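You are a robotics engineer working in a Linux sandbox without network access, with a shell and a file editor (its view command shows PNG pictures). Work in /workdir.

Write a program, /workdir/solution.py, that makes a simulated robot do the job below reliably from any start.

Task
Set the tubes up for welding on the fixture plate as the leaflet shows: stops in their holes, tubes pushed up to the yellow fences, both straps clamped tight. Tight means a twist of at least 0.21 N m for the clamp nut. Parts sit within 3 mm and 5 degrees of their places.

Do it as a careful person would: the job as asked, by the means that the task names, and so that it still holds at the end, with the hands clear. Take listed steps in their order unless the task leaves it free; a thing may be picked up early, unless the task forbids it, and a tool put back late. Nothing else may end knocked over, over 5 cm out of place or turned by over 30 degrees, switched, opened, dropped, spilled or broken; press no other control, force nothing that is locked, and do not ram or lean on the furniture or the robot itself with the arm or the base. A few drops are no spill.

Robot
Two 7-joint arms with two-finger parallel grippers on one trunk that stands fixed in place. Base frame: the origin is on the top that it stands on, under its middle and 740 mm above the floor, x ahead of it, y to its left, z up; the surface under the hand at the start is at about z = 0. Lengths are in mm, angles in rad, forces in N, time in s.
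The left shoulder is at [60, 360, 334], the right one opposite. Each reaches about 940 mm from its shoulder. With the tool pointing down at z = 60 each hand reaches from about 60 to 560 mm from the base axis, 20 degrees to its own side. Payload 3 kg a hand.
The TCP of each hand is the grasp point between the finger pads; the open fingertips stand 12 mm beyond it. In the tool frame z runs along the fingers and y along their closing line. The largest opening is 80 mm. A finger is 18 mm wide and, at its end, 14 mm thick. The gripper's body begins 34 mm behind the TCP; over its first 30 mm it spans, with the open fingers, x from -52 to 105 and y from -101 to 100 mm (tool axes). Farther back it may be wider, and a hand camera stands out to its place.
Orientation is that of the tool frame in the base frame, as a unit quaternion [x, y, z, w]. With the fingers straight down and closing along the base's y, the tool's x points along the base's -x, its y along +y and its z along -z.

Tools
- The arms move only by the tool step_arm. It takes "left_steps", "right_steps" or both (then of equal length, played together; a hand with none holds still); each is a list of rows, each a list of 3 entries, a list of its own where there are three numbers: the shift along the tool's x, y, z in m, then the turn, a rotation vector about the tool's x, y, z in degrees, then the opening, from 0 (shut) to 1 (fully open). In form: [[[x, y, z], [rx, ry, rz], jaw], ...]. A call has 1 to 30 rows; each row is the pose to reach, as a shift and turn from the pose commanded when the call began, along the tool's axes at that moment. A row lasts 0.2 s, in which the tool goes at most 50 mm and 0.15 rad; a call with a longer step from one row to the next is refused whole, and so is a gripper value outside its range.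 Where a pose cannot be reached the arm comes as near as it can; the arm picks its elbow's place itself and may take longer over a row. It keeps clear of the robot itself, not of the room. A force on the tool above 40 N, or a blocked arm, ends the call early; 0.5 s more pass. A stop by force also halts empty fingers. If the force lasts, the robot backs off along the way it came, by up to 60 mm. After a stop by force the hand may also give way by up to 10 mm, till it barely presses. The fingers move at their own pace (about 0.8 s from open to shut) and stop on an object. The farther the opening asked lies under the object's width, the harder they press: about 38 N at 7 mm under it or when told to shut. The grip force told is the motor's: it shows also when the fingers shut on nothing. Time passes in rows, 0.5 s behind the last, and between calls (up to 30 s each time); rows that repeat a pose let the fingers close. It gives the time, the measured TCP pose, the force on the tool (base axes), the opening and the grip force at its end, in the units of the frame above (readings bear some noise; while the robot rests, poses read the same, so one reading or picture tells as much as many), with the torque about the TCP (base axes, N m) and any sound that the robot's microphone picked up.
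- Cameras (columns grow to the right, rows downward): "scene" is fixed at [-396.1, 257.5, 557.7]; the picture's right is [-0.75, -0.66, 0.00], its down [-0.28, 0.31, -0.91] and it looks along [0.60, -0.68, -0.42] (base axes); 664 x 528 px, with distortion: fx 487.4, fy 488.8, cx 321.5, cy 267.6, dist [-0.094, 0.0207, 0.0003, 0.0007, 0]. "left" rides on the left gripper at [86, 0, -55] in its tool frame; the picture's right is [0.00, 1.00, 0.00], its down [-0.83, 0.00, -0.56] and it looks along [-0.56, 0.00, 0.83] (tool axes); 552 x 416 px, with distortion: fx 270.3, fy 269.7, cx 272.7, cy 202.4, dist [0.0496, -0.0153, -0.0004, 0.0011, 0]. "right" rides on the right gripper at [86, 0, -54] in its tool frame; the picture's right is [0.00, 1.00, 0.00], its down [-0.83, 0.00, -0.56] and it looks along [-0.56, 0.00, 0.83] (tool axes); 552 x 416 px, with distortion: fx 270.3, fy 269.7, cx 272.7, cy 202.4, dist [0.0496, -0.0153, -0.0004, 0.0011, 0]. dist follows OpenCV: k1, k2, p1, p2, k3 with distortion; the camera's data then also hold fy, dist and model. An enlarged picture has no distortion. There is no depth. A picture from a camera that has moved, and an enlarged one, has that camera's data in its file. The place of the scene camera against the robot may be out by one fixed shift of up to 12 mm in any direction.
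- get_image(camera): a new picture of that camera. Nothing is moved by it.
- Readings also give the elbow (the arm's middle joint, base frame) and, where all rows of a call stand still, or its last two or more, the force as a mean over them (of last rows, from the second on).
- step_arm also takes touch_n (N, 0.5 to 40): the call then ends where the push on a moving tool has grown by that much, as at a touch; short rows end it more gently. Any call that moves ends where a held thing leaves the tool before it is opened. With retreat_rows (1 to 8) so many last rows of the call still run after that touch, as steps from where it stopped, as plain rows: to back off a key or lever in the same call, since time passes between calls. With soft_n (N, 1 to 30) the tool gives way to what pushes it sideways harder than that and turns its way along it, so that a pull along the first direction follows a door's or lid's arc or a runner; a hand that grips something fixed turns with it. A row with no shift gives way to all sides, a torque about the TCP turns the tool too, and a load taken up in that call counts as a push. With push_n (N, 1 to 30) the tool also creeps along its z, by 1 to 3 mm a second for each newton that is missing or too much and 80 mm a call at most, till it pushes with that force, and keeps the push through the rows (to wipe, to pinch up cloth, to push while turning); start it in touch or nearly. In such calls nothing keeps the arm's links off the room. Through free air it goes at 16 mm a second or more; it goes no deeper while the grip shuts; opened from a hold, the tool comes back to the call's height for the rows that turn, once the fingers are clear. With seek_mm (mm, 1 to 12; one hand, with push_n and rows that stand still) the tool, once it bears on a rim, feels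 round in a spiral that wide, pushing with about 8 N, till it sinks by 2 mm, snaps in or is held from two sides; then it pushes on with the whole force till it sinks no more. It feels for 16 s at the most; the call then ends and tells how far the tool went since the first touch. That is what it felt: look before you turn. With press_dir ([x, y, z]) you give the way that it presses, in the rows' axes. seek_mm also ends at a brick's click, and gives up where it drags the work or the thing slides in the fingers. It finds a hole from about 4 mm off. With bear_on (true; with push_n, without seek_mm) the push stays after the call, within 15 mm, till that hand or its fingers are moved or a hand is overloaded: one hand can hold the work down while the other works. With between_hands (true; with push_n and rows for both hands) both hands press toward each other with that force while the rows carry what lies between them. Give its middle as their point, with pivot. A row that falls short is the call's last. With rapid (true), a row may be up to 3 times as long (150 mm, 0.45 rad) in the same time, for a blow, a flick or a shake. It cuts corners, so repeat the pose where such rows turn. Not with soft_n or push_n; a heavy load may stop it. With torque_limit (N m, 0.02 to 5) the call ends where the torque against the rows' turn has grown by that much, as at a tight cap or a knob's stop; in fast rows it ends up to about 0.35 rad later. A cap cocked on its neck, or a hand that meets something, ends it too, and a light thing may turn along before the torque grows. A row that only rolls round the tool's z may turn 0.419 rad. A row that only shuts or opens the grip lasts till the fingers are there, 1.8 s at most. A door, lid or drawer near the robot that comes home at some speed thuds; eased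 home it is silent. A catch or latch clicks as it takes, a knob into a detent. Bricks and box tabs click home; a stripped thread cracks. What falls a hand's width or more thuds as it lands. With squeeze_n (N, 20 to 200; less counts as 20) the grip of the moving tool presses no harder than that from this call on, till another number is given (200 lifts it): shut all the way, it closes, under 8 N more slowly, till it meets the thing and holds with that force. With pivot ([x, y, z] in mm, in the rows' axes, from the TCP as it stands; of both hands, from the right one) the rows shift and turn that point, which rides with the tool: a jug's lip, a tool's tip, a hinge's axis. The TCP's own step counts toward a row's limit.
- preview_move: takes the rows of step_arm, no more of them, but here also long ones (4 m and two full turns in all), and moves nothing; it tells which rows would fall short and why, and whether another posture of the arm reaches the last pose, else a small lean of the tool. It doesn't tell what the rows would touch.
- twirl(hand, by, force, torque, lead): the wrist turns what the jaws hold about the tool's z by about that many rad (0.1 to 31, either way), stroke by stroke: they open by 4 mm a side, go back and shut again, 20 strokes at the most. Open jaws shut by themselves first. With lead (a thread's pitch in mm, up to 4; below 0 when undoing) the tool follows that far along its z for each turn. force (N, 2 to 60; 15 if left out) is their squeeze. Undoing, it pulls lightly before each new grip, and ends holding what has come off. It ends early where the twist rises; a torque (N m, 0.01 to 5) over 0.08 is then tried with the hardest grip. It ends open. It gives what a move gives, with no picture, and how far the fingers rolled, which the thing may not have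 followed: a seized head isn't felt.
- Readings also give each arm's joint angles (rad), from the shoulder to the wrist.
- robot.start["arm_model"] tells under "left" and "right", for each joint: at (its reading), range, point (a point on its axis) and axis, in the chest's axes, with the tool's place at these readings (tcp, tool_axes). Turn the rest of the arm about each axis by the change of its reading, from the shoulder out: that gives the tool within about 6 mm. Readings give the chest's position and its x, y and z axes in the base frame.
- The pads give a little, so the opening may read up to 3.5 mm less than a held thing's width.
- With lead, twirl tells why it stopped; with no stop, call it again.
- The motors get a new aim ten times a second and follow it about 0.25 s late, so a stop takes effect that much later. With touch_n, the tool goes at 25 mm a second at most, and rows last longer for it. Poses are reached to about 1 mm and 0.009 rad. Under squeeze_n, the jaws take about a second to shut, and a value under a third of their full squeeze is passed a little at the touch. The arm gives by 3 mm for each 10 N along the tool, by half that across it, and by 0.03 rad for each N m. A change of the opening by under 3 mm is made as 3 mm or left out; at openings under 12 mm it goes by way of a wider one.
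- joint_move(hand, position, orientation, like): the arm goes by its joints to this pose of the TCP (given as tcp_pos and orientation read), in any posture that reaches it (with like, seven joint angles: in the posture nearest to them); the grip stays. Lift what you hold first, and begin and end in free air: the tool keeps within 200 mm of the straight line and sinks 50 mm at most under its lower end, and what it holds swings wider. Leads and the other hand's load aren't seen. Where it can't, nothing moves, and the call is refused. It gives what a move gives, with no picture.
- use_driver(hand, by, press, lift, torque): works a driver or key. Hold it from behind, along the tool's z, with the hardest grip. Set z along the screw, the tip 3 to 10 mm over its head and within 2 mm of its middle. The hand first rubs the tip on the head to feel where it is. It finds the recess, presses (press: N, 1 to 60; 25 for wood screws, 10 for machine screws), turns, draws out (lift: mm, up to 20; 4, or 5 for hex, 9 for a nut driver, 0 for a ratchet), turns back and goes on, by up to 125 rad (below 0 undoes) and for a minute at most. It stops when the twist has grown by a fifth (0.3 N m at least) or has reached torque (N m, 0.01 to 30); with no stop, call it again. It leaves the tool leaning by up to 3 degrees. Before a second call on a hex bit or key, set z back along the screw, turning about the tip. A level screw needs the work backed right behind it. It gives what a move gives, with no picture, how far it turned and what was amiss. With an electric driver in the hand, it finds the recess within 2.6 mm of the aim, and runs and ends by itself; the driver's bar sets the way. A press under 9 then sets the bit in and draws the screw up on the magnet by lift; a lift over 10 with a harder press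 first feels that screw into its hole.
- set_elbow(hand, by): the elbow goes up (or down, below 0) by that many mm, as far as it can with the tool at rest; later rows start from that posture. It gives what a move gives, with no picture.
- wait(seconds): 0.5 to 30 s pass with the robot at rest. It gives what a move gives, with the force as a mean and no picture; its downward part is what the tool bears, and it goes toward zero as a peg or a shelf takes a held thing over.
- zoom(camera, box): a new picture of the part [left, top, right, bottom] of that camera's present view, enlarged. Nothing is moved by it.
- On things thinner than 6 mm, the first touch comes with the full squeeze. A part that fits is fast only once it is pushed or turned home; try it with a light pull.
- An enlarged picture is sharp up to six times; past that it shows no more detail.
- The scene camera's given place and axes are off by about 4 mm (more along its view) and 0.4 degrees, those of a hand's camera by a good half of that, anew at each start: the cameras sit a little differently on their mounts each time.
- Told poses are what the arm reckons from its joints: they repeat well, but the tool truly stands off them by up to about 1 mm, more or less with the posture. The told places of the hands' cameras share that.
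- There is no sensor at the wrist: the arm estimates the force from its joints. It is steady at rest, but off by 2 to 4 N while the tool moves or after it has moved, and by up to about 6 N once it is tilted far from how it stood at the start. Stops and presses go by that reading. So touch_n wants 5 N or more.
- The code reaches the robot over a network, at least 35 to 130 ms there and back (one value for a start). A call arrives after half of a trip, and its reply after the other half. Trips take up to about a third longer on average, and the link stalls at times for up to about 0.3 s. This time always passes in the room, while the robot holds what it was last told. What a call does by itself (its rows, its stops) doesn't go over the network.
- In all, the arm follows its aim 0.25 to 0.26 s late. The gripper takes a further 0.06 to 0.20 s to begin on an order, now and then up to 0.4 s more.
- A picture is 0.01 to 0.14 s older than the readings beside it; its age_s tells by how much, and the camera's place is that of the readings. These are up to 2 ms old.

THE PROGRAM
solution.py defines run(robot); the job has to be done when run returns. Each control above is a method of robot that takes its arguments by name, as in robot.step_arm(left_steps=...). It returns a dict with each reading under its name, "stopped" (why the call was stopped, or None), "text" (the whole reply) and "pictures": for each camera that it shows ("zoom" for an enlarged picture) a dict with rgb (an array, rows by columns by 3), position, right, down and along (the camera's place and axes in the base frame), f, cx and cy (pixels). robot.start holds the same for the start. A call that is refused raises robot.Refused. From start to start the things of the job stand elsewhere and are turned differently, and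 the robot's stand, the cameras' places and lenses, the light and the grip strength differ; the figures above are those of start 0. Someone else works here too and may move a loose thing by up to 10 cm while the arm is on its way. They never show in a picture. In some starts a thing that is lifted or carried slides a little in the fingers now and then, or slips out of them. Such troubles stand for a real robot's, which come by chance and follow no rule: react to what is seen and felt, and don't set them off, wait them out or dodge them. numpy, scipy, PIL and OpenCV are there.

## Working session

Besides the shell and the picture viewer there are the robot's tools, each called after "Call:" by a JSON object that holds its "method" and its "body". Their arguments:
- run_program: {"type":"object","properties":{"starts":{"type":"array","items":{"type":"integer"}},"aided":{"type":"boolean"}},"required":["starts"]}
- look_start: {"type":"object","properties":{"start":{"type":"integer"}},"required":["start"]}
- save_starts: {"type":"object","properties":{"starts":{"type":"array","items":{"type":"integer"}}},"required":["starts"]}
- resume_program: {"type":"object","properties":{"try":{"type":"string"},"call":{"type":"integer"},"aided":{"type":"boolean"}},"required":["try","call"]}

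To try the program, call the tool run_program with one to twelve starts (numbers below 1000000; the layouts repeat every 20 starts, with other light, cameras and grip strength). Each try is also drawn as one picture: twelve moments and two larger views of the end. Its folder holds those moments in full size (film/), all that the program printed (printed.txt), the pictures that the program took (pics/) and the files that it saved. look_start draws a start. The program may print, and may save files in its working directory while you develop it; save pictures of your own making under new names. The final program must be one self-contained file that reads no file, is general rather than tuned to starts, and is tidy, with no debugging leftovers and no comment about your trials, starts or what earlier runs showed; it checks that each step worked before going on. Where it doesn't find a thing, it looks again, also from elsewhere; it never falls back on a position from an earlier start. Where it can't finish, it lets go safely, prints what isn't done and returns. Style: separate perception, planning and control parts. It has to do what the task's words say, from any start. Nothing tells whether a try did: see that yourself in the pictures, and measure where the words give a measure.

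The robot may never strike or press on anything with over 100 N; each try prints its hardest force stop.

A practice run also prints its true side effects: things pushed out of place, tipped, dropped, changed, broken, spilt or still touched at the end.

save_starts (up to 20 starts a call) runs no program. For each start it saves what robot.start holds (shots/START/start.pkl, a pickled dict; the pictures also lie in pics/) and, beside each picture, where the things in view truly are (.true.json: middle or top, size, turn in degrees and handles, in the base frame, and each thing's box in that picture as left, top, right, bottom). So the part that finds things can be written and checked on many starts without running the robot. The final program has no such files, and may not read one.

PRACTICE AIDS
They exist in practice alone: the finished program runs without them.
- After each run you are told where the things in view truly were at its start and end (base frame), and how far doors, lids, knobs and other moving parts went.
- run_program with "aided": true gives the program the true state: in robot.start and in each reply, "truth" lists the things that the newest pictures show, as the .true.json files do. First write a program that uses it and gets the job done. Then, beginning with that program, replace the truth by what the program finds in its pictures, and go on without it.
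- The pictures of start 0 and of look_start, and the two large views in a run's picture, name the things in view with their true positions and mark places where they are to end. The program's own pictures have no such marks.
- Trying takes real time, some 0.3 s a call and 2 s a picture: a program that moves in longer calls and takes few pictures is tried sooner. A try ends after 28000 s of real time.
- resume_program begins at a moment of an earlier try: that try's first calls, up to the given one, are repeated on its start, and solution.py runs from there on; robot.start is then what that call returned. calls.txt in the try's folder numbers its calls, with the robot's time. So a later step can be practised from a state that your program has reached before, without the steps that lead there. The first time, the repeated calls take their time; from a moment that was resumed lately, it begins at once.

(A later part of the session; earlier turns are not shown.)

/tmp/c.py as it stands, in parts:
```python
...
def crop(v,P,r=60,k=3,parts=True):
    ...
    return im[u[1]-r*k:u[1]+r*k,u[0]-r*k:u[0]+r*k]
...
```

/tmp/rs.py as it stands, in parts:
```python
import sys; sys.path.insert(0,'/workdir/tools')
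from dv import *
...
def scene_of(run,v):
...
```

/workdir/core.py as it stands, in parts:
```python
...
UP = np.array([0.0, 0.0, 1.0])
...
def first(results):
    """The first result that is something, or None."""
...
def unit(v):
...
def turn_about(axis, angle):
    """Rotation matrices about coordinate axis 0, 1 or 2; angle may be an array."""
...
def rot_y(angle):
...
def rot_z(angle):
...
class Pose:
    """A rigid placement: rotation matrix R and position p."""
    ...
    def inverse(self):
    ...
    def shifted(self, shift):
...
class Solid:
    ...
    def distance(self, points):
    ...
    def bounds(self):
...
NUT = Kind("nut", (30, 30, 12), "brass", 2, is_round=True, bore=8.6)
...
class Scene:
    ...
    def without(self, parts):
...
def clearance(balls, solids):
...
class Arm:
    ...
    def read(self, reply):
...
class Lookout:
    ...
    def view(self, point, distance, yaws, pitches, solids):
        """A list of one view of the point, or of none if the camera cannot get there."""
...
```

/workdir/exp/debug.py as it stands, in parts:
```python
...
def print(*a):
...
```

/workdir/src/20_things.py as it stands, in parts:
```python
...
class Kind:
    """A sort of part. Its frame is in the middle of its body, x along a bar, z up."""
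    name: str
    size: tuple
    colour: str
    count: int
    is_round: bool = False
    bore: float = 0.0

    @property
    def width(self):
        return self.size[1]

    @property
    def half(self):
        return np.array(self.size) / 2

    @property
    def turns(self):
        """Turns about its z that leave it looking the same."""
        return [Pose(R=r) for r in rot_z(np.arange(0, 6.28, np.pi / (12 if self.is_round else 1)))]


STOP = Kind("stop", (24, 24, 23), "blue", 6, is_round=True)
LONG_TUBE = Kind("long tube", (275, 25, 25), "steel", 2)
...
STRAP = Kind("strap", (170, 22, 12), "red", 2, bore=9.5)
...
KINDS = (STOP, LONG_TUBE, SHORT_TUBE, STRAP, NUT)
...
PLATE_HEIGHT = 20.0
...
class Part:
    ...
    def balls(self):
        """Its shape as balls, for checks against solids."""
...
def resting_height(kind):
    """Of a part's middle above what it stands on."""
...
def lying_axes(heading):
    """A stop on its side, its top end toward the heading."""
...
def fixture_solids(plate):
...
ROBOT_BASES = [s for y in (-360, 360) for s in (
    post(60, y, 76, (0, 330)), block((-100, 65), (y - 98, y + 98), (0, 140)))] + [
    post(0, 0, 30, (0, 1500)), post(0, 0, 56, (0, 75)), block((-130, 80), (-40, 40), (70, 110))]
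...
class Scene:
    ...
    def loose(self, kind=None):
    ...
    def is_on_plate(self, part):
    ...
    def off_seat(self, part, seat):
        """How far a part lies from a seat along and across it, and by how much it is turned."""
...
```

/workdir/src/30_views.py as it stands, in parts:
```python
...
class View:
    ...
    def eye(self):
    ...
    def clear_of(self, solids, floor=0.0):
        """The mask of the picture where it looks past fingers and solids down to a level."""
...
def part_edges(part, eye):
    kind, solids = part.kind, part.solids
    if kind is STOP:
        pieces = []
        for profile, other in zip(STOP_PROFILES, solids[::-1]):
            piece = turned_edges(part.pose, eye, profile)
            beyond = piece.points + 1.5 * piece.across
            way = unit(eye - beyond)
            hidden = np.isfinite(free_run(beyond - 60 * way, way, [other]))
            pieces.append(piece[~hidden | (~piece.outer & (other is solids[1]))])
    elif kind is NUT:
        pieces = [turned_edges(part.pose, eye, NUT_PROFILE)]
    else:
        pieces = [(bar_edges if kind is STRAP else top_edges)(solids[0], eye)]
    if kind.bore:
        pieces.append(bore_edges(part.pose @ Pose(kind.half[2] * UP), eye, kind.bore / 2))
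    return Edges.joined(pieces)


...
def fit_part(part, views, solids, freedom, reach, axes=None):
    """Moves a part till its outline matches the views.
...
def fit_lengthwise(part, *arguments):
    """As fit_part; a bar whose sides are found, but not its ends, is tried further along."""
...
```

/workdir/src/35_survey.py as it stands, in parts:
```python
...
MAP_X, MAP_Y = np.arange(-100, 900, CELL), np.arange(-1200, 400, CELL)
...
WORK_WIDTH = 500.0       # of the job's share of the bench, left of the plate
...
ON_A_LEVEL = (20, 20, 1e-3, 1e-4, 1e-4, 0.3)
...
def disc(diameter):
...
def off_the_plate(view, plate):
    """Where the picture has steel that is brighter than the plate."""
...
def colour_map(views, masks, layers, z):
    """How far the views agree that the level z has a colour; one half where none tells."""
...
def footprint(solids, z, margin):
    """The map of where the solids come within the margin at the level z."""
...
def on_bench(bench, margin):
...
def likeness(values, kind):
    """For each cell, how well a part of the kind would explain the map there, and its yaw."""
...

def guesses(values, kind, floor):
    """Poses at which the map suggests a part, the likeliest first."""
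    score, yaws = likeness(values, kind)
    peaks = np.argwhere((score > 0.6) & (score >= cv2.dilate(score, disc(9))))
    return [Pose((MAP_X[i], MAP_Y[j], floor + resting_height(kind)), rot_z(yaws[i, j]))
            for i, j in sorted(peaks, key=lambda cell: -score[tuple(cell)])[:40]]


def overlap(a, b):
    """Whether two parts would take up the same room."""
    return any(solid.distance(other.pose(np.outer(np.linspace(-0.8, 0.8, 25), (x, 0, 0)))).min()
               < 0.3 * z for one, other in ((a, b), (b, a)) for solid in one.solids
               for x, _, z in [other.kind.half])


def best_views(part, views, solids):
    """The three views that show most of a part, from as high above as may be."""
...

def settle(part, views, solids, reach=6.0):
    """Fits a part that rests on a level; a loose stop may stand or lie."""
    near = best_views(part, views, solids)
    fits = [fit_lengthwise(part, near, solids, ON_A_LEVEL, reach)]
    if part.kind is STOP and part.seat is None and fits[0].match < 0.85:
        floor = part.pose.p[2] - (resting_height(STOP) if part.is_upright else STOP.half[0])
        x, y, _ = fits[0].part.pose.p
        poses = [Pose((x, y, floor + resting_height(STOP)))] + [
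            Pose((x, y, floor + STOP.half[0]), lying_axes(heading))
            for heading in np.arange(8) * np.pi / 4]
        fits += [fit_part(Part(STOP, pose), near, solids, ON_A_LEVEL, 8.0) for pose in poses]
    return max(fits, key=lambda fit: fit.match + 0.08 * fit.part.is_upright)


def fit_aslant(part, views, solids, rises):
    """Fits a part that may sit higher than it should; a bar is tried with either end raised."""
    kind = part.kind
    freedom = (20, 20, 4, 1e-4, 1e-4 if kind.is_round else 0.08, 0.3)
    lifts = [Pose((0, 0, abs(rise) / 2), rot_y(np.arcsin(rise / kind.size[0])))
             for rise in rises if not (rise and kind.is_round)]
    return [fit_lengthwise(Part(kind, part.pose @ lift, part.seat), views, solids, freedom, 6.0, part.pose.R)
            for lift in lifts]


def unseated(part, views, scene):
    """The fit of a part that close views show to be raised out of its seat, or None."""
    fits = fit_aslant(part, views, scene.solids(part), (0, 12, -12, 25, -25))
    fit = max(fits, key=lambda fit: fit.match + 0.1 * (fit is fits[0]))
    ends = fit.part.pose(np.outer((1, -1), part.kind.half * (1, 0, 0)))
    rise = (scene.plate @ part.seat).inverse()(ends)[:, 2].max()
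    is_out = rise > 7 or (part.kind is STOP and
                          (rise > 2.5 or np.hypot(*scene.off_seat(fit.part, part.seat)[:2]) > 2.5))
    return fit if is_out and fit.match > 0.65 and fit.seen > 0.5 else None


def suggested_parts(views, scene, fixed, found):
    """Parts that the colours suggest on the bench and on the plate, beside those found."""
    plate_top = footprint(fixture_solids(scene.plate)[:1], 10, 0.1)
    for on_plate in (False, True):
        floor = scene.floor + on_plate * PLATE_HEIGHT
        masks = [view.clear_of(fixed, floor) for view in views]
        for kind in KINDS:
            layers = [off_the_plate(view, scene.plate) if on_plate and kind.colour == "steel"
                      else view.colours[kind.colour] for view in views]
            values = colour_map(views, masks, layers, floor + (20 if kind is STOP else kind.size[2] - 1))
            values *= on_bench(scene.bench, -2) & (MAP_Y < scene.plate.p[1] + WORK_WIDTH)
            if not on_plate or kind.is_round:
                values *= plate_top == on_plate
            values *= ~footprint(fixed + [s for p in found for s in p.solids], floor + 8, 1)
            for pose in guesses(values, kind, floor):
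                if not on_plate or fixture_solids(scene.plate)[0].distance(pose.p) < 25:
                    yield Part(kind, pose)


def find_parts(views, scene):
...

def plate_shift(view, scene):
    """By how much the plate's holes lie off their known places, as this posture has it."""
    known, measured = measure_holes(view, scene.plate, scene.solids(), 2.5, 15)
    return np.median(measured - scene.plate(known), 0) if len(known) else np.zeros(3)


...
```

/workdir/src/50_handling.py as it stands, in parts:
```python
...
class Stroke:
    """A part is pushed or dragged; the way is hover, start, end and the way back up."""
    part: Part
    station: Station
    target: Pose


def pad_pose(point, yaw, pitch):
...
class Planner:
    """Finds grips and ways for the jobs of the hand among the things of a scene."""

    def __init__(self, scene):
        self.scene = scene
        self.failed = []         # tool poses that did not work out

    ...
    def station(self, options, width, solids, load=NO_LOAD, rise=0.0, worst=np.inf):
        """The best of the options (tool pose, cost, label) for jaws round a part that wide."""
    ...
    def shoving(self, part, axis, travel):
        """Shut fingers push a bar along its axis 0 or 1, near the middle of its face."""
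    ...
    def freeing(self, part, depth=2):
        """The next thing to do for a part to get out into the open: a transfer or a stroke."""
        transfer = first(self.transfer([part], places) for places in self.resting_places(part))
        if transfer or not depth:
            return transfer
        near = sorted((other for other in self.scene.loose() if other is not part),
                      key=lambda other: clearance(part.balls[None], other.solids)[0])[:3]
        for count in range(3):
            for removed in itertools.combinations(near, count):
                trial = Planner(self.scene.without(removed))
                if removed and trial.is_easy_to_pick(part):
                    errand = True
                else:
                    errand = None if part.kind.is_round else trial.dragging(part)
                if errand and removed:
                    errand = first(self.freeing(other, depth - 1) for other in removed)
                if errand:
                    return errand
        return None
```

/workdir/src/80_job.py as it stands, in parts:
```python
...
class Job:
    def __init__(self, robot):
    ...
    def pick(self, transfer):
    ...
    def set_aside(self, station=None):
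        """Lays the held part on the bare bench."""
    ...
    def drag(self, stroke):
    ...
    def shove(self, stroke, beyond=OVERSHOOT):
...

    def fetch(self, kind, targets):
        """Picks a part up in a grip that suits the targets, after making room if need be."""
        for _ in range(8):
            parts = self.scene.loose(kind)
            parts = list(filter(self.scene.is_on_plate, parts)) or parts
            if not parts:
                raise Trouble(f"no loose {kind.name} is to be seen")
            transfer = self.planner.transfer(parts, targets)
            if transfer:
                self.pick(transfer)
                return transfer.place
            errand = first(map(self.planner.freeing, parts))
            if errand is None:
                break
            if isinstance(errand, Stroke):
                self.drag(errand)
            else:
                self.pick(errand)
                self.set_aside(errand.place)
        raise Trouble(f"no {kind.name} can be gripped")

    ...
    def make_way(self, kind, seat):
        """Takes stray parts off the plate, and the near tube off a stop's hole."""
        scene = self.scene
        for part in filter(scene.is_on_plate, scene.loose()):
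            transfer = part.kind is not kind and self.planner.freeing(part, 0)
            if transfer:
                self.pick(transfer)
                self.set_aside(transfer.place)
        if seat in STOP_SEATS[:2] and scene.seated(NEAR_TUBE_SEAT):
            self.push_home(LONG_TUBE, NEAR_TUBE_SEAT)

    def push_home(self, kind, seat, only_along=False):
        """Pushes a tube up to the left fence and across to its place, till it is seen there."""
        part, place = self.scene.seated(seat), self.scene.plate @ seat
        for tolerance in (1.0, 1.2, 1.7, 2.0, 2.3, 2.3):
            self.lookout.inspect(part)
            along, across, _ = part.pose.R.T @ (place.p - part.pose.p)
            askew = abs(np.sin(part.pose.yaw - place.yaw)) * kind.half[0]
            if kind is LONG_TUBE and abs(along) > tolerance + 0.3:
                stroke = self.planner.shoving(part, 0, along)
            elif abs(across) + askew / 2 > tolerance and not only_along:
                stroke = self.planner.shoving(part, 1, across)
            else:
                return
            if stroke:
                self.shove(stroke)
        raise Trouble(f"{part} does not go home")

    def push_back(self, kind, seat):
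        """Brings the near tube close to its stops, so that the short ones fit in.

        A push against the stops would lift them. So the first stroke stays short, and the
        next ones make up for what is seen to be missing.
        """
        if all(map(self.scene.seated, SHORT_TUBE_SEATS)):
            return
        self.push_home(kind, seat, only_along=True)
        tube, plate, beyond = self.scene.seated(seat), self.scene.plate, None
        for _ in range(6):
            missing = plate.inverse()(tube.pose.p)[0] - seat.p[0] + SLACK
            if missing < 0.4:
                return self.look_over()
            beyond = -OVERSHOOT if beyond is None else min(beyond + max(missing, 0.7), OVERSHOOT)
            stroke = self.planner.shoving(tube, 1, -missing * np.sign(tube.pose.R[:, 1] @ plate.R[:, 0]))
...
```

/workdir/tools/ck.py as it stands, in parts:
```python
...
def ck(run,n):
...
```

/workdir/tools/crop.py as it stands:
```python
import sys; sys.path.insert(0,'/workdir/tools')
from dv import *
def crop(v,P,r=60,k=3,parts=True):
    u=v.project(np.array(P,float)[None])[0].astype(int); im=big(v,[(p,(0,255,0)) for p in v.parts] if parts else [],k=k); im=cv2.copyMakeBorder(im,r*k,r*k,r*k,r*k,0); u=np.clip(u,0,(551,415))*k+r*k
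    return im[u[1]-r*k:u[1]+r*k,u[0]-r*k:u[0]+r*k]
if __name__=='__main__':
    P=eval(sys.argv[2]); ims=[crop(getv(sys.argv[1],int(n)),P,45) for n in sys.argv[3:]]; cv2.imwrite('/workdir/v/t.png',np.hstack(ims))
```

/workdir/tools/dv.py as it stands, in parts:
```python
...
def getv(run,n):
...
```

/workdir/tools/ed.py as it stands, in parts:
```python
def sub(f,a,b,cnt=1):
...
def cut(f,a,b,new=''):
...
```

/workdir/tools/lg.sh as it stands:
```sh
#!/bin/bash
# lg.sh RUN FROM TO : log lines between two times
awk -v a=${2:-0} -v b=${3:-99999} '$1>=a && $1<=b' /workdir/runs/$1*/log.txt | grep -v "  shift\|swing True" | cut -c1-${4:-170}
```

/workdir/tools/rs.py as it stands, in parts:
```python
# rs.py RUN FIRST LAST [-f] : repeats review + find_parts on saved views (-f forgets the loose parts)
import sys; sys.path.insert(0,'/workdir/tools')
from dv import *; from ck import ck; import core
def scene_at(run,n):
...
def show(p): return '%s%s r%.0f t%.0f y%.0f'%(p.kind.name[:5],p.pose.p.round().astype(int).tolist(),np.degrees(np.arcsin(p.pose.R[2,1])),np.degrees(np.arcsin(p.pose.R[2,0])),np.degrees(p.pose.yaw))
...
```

View /workdir/v/t.png

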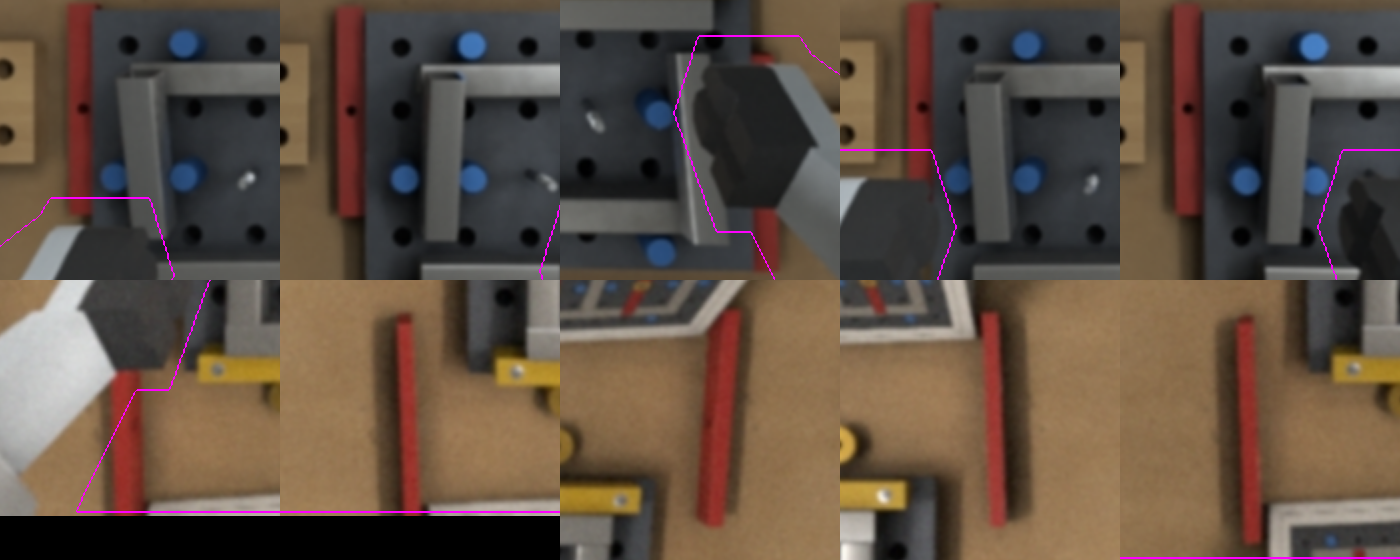

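```bash
cd /workdir; export OMP_NUM_THREADS=1; cat > /tmp/e4.py <<'E'
exec(open('tools/ed.py').read())
sub('src/20_things.py','''    @property
    def solids(self):''','''    @property
    def ends(self):
        return self.pose(np.outer((1, -1), self.kind.half * (1, 0, 0)))

    @property
    def bottom(self):
        return min(solid.bounds()[0][2] for solid in self.solids)

    def turned(self, axes):
        """The same part with other axes, resting on the same level."""
        other = Part(self.kind, Pose(self.pose.p, axes))
        return Part(self.kind, other.pose.shifted((self.bottom - other.bottom) * UP))

    @property
    def solids(self):''')
sub('src/30_views.py','''    if kind.bore:
''','''    if kind.bore and part.is_upright:
''')
cut('src/35_survey.py','def guesses','def overlap','''def guesses(values, kind, floor, least):
    """Poses at which the map suggests a part, the likeliest first."""
    score, yaws = likeness(values, kind)
    peaks = np.argwhere((score > least) & (score >= cv2.dilate(score, disc(9))))
    return [Pose((MAP_X[i], MAP_Y[j], floor + resting_height(kind)), rot_z(yaws[i, j]))
            for i, j in sorted(peaks, key=lambda cell: -score[tuple(cell)])[:40]]


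''')
cut('src/35_survey.py','def settle','def plate_shift','''def fit_aslant(part, views, solids, rises):
    """Fits a part that may sit higher than it should; a bar is tried with either end raised."""
    kind = part.kind
    freedom = (20, 20, 4, 1e-4, 1e-4 if kind.is_round else 0.08, 0.3)
    poses = [part.pose @ Pose((0, 0, abs(rise) / 2), rot_y(np.arcsin(rise / kind.size[0])))
             for rise in rises if not (rise and kind.is_round)]
    return [fit_lengthwise(Part(kind, pose, part.seat), views, solids, freedom, 6.0, part.pose.R)
            for pose in poses]


def is_propped(part, solids):
    """Whether the higher half of a part rests on one of the solids."""
    higher = unit(part.pose.R[:, 0] * part.pose.R[2, 0] + 1e-9)
    points = part.balls[(part.balls[:, :3] - part.pose.p) @ higher > -5, :3]
    return abs(min(solid.distance(points).min() for solid in solids)) < 6


def other_rests(part):
    """The ways in which a part may lie on a level after it has been dropped."""
    if part.kind is STOP:
        axes = [np.eye(3), rot_y(np.pi)] + [lying_axes(k * np.pi / 4) for k in range(8)]
    else:
        rolls = (0, np.pi / 2) if part.kind is STRAP else ()
        axes = [rot_z(part.pose.yaw) @ turn_about(0, roll) for roll in rolls]
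    return map(part.turned, axes)


def settle(part, views, solids, reach=6.0):
    """Fits a part as it is taken to lie; a loose one that fits poorly is tried in other ways."""
    near = best_views(part, views, solids)
    fits = [fit_lengthwise(part, near, solids, ON_A_LEVEL, reach)]
    if part.seat is None and fits[0].match < 0.85:
        fits += [fit_part(other, near, solids, ON_A_LEVEL, 8.0) for other in other_rests(fits[0].part)]
        if len(near) > 1 and not part.kind.is_round and part.is_upright:
            level = part.turned(rot_z(part.pose.yaw))
            fits += [replace(fit, match=fit.match - 0.1)
                     for fit in fit_aslant(level, near, solids, (12, -12, 25, -25, 45, -45))
                     if is_propped(fit.part, solids)]
    return max(fits, key=lambda fit: fit.match + 0.08 * fit.part.pose.R[2, 2])


def unseated(part, views, scene):
    """The fit of a part that close views show to be raised out of its seat, or None."""
    fits = fit_aslant(part, views, scene.solids(part), (0, 12, -12, 25, -25))
    fit = max(fits, key=lambda fit: fit.match + 0.1 * (fit is fits[0]))
    rise = (scene.plate @ part.seat).inverse()(fit.part.ends)[:, 2].max()
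    aside = np.hypot(*scene.off_seat(fit.part, part.seat)[:2])
    is_out = rise > 7 or (part.kind is STOP and max(rise, aside) > 2.5)
    return fit if is_out and fit.match > 0.65 and fit.seen > 0.5 else None


def suggested_parts(views, scene, fixed, found, kinds, heights, least):
    """Parts that the colours suggest at some heights above the bench, beside those found."""
    plate_top = footprint(fixture_solids(scene.plate)[:1], 10, 0.1)
    for height in heights:
        floor, on_plate = scene.floor + height, height > 0
        masks = [view.clear_of(fixed, floor) for view in views]
        for kind in kinds:
            layers = [off_the_plate(view, scene.plate) if on_plate and kind.colour == "steel"
                      else view.colours[kind.colour] for view in views]
            values = colour_map(views, masks, layers, floor + (20 if kind is STOP else kind.size[2] - 1))
            values *= on_bench(scene.bench, -2) & (MAP_Y < scene.plate.p[1] + WORK_WIDTH)
            if not on_plate or kind.is_round:
                values *= plate_top == on_plate
            values *= ~footprint(fixed + [s for p in found for s in p.solids], floor + 8, 1)
            for pose in guesses(values, kind, floor, least):
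                if not on_plate or scene.is_on_plate(Part(kind, pose)):
                    yield Part(kind, pose)


def find_parts(views, scene):
    """The loose parts that the views show, at their last known places or elsewhere.

    Where some are missing, fainter hints are followed too, also on top of the set-up.
    """
    found, seated = [], [part for part in scene.parts if part.seat is not None]
    fixed = scene.furniture + ROBOT_BASES + [s for part in seated for s in part.solids]

    def missing():
        return [kind for kind in KINDS if sum(p.kind is kind for p in found + seated) < kind.count]

    def consider(part):
        is_known = part in scene.parts
        if not any(overlap(part, other) for other in found + seated if other.kind is part.kind):
            fit = settle(part, views, fixed + [s for other in found for s in other.solids])
            if (fit.match > (0.45 if is_known and part.kind.is_round else 0.65)
                    and fit.seen > (0.15 if is_known else 0.4)
                    and not any(overlap(fit.part, other) for other in found + seated)):
                found.append(fit.part)

    levels = (0, PLATE_HEIGHT, PLATE_HEIGHT + LONG_TUBE.size[2])
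    for part in itertools.chain(scene.loose(),
                                suggested_parts(views, scene, fixed, found, KINDS, levels[:2], 0.6)):
        consider(part)
    for kind in missing():
        for part in suggested_parts(views, scene, fixed, found, [kind], levels, 0.38):
            if kind in missing():
                consider(part)
    return found


''')
E
python3 /tmp/e4.py; ./build.sh exp/debug.py;  for a in "50 55" "90 95" "90 95 -f" "128 133" "201 206" "201 206 -f"; do python3 tools/rs.py 029_start44 $a; done; python3 tools/rs.py 029_start48 78 83 -a;  python3 tools/rs.py 029_start48 102 107 -a
```

```text
029_start44 50 55 True 13s [6, 2, 3, 2, 2] strap[267, -755, 6] r-0 t0 y-0; strap[94, -655, 6] r0 t-0 y102; short[298, -688, 46] r-0 t13 y180
029_start44 90 95 True 13s [6, 2, 3, 2, 2] strap[267, -755, 6] r-0 t0 y0; strap[94, -655, 6] r0 t-0 y102; short[298, -688, 46] r-0 t13 y180
029_start44 90 95 True 12s [6, 2, 3, 2, 2] strap[94, -655, 6] r-0 t-0 y102; strap[267, -755, 6] r-0 t0 y0; short[298, -688, 46] r-0 t13 y180
029_start44 128 133 True 11s [6, 2, 3, 3, 2] strap[267, -756, 6] r-0 t0 y-0; strap[94, -655, 6] r0 t-0 y102; strap[269, -756, 26] r-0 t-0 y0; short[338, -688, 47] r0 t14 y-0
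029_start44 201 206 True 12s [6, 2, 3, 2, 2] strap[267, -755, 6] r-0 t0 y0; strap[94, -655, 6] r0 t-0 y102; short[304, -689, 45] r0 t-12 y0
029_start44 201 206 True 12s [6, 2, 3, 2, 2] strap[266, -755, 6] r0 t0 y0; strap[94, -655, 6] r0 t-0 y102; short[304, -689, 45] r0 t-12 y0
029_start48 78 83 True 15s [6, 2, 3, 2, 1] nut[450, -563, 6] r0 t0 y-0; strap[472, -691, 11] r90 t0 y2
029_start48 102 107 True 11s [6, 2, 3, 2, 2] nut[450, -563, 6] r0 t0 y-0; nut[311, -256, 6] r0 t-0 y0; strap[472, -691, 11] r90 t-0 y2
```

```bash
cd /workdir; export OMP_NUM_THREADS=1; cat > /tmp/m2.py <<'E'
import sys; sys.path.insert(0,'/workdir/tools')
from rs import *; from crop import crop
sc=scene_at('029_start48',78); V=[getv('029_start48',k) for k in range(78,84)]
print([show(p) for p in sc.loose()])
p=Part(NUT,Pose((311,-256,6))); sol=sc.furniture+ROBOT_BASES
print([V.index(v) for v in best_views(p,V,sol)]); f=settle(p,V,sol); print(f.match,f.seen,f.part.pose.p)
for v in V: f=fit_part(p,[v],sol,ON_A_LEVEL,6.); print('%.2f %.2f'%(f.match,f.seen),f.part.pose.p)
cv2.imwrite('/workdir/v/t.png',np.hstack([crop(v,(311,-256,6),30,3) for v in V]))
E
python3 /tmp/m2.py
```

```text
['nut[450, -563, 6] r0 t0 y-0', 'nut[311, -255, 6] r0 t-0 y-0']
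[5, 4, 0]
0.0 0.0 [ 311. -256.    6.]
0.00 0.00 [ 311. -256.    6.]
0.70 0.31 [ 311.63 -254.73    6.  ]
0.00 0.00 [ 311. -256.    6.]
0.00 0.00 [ 311. -256.    6.]
0.00 0.00 [ 311. -256.    6.]
0.00 0.00 [ 311. -256.    6.]
```

View /workdir/v/t.png

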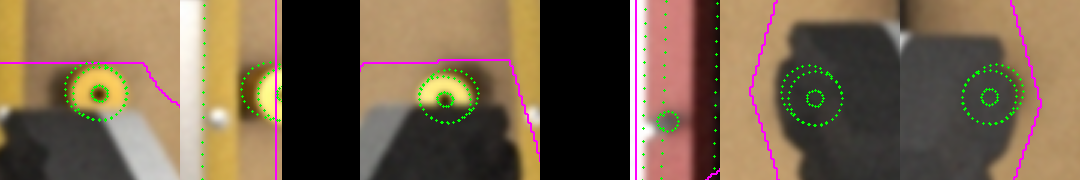

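```bash
cd /workdir; export OMP_NUM_THREADS=1; cat > /tmp/e5.py <<'E'
exec(open('tools/ed.py').read())
sub('src/35_survey.py','''    found, seated = [], [part''','''    found, matches, seated = [], [], [part''')
sub('src/35_survey.py','''                found.append(fit.part)

''','''                found.append(fit.part)
                matches.append(fit.match)

''')
sub('src/35_survey.py','''                consider(part)
    return found
''','''                consider(part)
    ranked = seated + [found[k] for k in np.argsort(matches)[::-1]]
    return [part for kind in KINDS for part in [p for p in ranked if p.kind is kind][:kind.count]
            if part.seat is None]
''')
sub('src/50_handling.py','''    station: Station
    target: Pose
''','''    station: Station
    target: Pose
    is_drag: bool = False
''')
sub('src/50_handling.py','''                    if stroke:
                        return stroke
        return None
''','''                    if stroke:
                        return replace(stroke, is_drag=True)
        return None

    def toppling(self, strap):
        """A rising push that lays a strap flat which stands on its edge."""
        length, width, thickness = STRAP.size
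        axes = rot_z(strap.pose.yaw)
        standing = Part(replace(STRAP, size=(length, thickness, width)), Pose(strap.pose.p, axes))
        planner, options = Planner(self.scene.without([strap]), self.failed), []
        for side in (1, -1):
            fallen = strap.turned(axes).pose.shifted(side * (width + thickness) / 2 * axes[:, 1])
            room = clearance(Part(STRAP, fallen).balls[None], planner.scene.solids()[1:])[0]
            stroke = planner.shoving(standing, 1, side * 15)
            if stroke:
                stroke.station.way[3] = stroke.station.way[3].shifted(18 * UP)
                options.append((stroke.station.cost - min(room, 20) / 5, Stroke(strap, stroke.station, fallen)))
        return min(options, key=lambda option: option[0])[1] if options else None
''')
sub('src/50_handling.py','''    def __init__(self, scene):
        self.scene = scene
        self.failed = []         # tool''','''    def __init__(self, scene, failed=()):
        self.scene = scene
        self.failed = list(failed)   # tool''')
sub('src/50_handling.py','''        transfer = first(self.transfer([part], places)''','''        if part.kind is STRAP and not part.is_upright:
            return self.toppling(part)
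        transfer = first(self.transfer([part], places)''')
sub('src/80_job.py','''            if isinstance(errand, Stroke):
                self.drag(errand)
            else:
                self.pick(errand)
                self.set_aside(errand.place)
''','''            self.run_errand(errand)
''')
sub('src/80_job.py','''    def fetch(''','''    def run_errand(self, errand):
        if isinstance(errand, Transfer):
            self.pick(errand)
            self.set_aside(errand.place)
        elif errand.is_drag:
            self.drag(errand)
        else:
            self.shove(errand)

    def fetch(''')
sub('src/80_job.py','''            transfer = part.kind is not kind and self.planner.freeing(part, 0)
            if transfer:
                self.pick(transfer)
                self.set_aside(transfer.place)
''','''            errand = part.kind is not kind and self.planner.freeing(part, 0)
            if errand:
                self.run_errand(errand)
''')
E
python3 /tmp/e5.py; grep -n "== put_in strap\|PRINT" runs/029_start48/log.txt | sed -n 3,8p | cut -c1-100; python3 tools/resume.py 029_start48 16
```

```text
189: 803 == put_in strap [-50.   0.  31.] ck14
197: 836 == put_in strap [ -50. -150.   31.] ck15
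202: 848 PRINT Looking again: the strap is not in the fingers.
207: 910 == put_in strap [ -50. -150.   31.] ck16
208: 910 PRINT Looking again: no loose strap is to be seen.
213: 984 == put_in strap [ -50. -150.   31.] ck17
029_start48 call ['481', '910.5', 's', 'joint_move']
```

Call:
{"method": "resume_program", "body": {"try": "029_start48", "call": 481}}

```text
start 48: the program ran to its end; ended at 1292 s after 135 calls; force stops 0; side effects: none; picture: runs/030_start48/film.png
truly, at the start (base frame, mm): long tube middle [274.0, -77.0, 13.0], turned -4.0 degrees; long tube middle [424.0, -150.0, 13.0], turned -1.0 degrees; short tube middle [203.0, -201.0, 13.0], turned -8.0 degrees; short tube middle [476.0, -257.0, 13.0], turned -90.0 degrees; short tube middle [517.0, -815.0, 13.0], turned 176.0 degrees; round stop middle [437.0, -503.0, 17.0], turned -78.0 degrees; round stop middle [468.0, -653.0, 17.0], turned 28.0 degrees; round stop middle [125.0, -576.0, 17.0], turned -82.0 degrees; round stop middle [112.0, -798.0, 17.0], turned -98.0 degrees; round stop middle [96.0, -621.0, 17.0], turned -3.0 degrees; round stop middle [159.0, -690.0, 17.0], turned 73.0 degrees; clamp strap middle [472.0, -713.0, 6.0], turned -87.0 degrees; clamp strap middle [412.0, -763.0, 6.0], turned -92.0 degrees; clamp nut middle [310.0, -255.0, 6.0], turned -17.0 degrees; clamp nut middle [450.0, -563.0, 6.0], turned -80.0 degrees; rubber glide middle [486.0, -6.0, 6.0], turned -90.0 degrees
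truly, at the end (base frame, mm): long tube middle [241.0, -465.0, 33.0], turned 90.0 degrees; long tube middle [390.0, -465.0, 33.0], turned 90.0 degrees; short tube middle [316.0, -340.0, 33.0], turned 180.0 degrees; short tube middle [316.0, -440.0, 33.0], turned 180.0 degrees; short tube middle [316.0, -590.0, 33.0], turned -180.0 degrees; round stop middle [315.0, -615.0, 26.0], turned -49.0 degrees; round stop middle [446.0, -612.0, 12.0], turned 108.0 degrees; round stop middle [215.0, -565.0, 26.0], turned -82.0 degrees; round stop middle [315.0, -415.0, 26.0], turned 55.0 degrees; round stop middle [315.0, -465.0, 26.0], turned 27.0 degrees; round stop middle [215.0, -365.0, 26.0], turned -153.0 degrees; clamp strap middle [473.0, -720.0, 6.0], turned -87.0 degrees; clamp strap middle [411.0, -758.0, 6.0], turned -84.0 degrees; clamp nut middle [310.0, -255.0, 6.0], turned -17.0 degrees; clamp nut middle [450.0, -563.0, 6.0], turned -80.0 degrees; knurled foot middle [259.0, -6.0, 24.0], turned -90.0 degrees
Looking again: a part has left its place.
Looking again: no stop can be gripped.
Looking again: no stop can be gripped.
Looking again: no stop can be gripped.
Looking again: no stop can be gripped.
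Looking again: no stop can be gripped.
Looking again: no stop can be gripped.
Looking again: no stop can be gripped.
The job is not finished: the attempts with the stop have run out.
Not done: put in (stop), push home (long tube), push back (long tube), look over (long tube), push home (long tube), check (long t
```

```bash
cd /workdir; export OMP_NUM_THREADS=1; tools/lg.sh 030_start48 0 1100 150 | head -20; ls runs/030_start48 | head -30 | tr '\n' ' '; python3 - <<'E'
import sys; sys.path.insert(0,'/workdir/tools')
from crop import *
from ck import ck
sc=ck('030_start48',2)
for s in sc.furniture[10:]+sc.clutter: print(np.array(s.bounds()).T.round().tolist())
for p in sc.loose(): print(p,p.pose.p,p.pose.R[:,2],p.pose.R[:,0])
cv2.imwrite('/workdir/v/t.png',np.hstack([crop(getv('030_start48',n),(446,-612,12),90,2) for n in (1,2,3)]))
E
```

```text
 915   review v3 False lo(-0.0,-0.4,0.2) lo(-0.3,-0.3,0.1) sh(0.2,-1.0,0.1) sh(0.2,-0.3,0.1) sh(-0.3,0.5,0.0)
 915 PRINT Looking again: a part has left its place.
 936   review v9 True lo(-1.0,-0.0,0.2) lo(-0.6,-0.5,0.0) sh(0.5,-0.7,0.1) sh(0.8,0.1,0.1) sh(0.6,0.7,0.1)
 936 stock v9 15s [1, 0, 0, 2, 2] plate [ 365.66 -364.89   20.09] clutter []
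 936 == put_in stop [ -50.  -200.    11.5] ck1
 936 freeing the stop at (439, -615) NoneType None 2s
 936 PRINT Looking again: no stop can be gripped.
 974   review v15 True lo(-0.2,-0.4,0.1) lo(-0.2,-0.3,0.1) sh(0.8,-0.5,0.1) sh(1.1,0.2,0.0) sh(0.8,0.5,0.1)
 974 stock v15 19s [1, 0, 0, 2, 2] plate [ 365.66 -364.89   20.09] clutter []
 974 == put_in stop [ -50.  -200.    11.5] ck2
 974 freeing the stop at (439, -615) NoneType None 4s
 974 PRINT Looking again: no stop can be gripped.
1019   review v21 True lo(-0.3,-0.3,0.3) lo(-0.2,-0.6,0.2) sh(0.6,-0.2,0.2) sh(0.8,-0.1,0.3) sh(0.1,0.7,0.0)
1019 stock v21 16s [1, 0, 0, 2, 1] plate [ 365.66 -364.89   20.09] clutter [[-30.0, -637.0, 62.0]]
1055   review v27 True lo(-0.0,-0.6,0.1) lo(-0.2,-0.7,0.1) sh(0.7,-0.6,0.0) sh(0.4,-0.1,0.2) sh(0.6,0.6,0.0)
1055 stock v27 19s [1, 0, 0, 2, 2] plate [ 365.66 -364.89   20.09] clutter [[-30.0, -637.0, 62.0]]
1055 == put_in stop [ -50.  -200.    11.5] ck3
1055 freeing the stop at (439, -615) NoneType None 2s
1055 PRINT Looking again: no stop can be gripped.
1096   review v33 True lo(-0.4,-0.5,0.0) lo(-0.7,-0.5,0.1) sh(0.8,0.0,0.4) sh(0.9,-0.1,0.2) sh(0.8,0.8,0.0)
calls.txt ck1.pkl ck2.pkl ck3.pkl ck4.pkl ck5.pkl ck6.pkl ck7.pkl film film.png log.txt pics printed.txt solution.py v001.pkl v002.pkl v003.pkl v004.pkl v005.pkl v006.pkl v007.pkl v008.pkl v009.pkl v010.pkl v011.pkl v012.pkl v013.pkl v014.pkl v015.pkl v016.pkl [[-2000.0, 2000.0], [-1399.0, -899.0], [0.0, 2000.0]]
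[[750.0, 1250.0], [-2000.0, 2000.0], [0.0, 2000.0]]
[[212.0, 308.0], [-838.0, -687.0], [0.0, 18.0]]
[[520.0, 805.0], [-674.0, -239.0], [-65.0, 265.0]]
[[520.0, 733.0], [-674.0, -242.0], [0.0, 4.0]]
[[530.0, 800.0], [103.0, 356.0], [-65.0, 265.0]]
[[530.0, 727.0], [103.0, 355.0], [0.0, 4.0]]
[[235.0, 265.0], [53.0, 91.0], [0.0, 18.0]]
[[229.0, 311.0], [196.0, 261.0], [0.0, 22.0]]
[[275.0, 337.0], [179.0, 217.0], [0.0, 58.0]]
[[309.0, 343.0], [55.0, 93.0], [0.0, 50.0]]
[[389.0, 441.0], [41.0, 91.0], [0.0, 18.0]]
[[391.0, 441.0], [-31.0, 19.0], [0.0, 18.0]]
[[461.0, 513.0], [-31.0, 19.0], [0.0, 18.0]]
[[461.0, 513.0], [41.0, 91.0], [0.0, 22.0]]
[[233.0, 285.0], [-31.0, 15.0], [0.0, 48.0]]
[[296.0, 367.0], [-42.0, 29.0], [0.0, 48.0]]
[[399.0, 435.0], [347.0, 377.0], [0.0, 68.0]]
the stop at (439, -615) [ 439.26 -615.27   12.09] [-0.94 -0.33 -0.  ] [ 0.  0. -1.]
the strap at (473, -720) [ 473.14 -719.94    6.09] [-0.  0.  1.] [1.   0.05 0.  ]
the strap at (412, -759) [ 411.63 -759.22    6.09] [ 0. -0.  1.] [ 0.99  0.1  -0.  ]
the nut at (311, -255) [ 310.67 -255.08    6.09] [ 0. -0.  1.] [ 1.  0. -0.]
the nut at (450, -563) [ 450.3  -562.81    6.09] [-0. -0.  1.] [ 1. -0.  0.]
```

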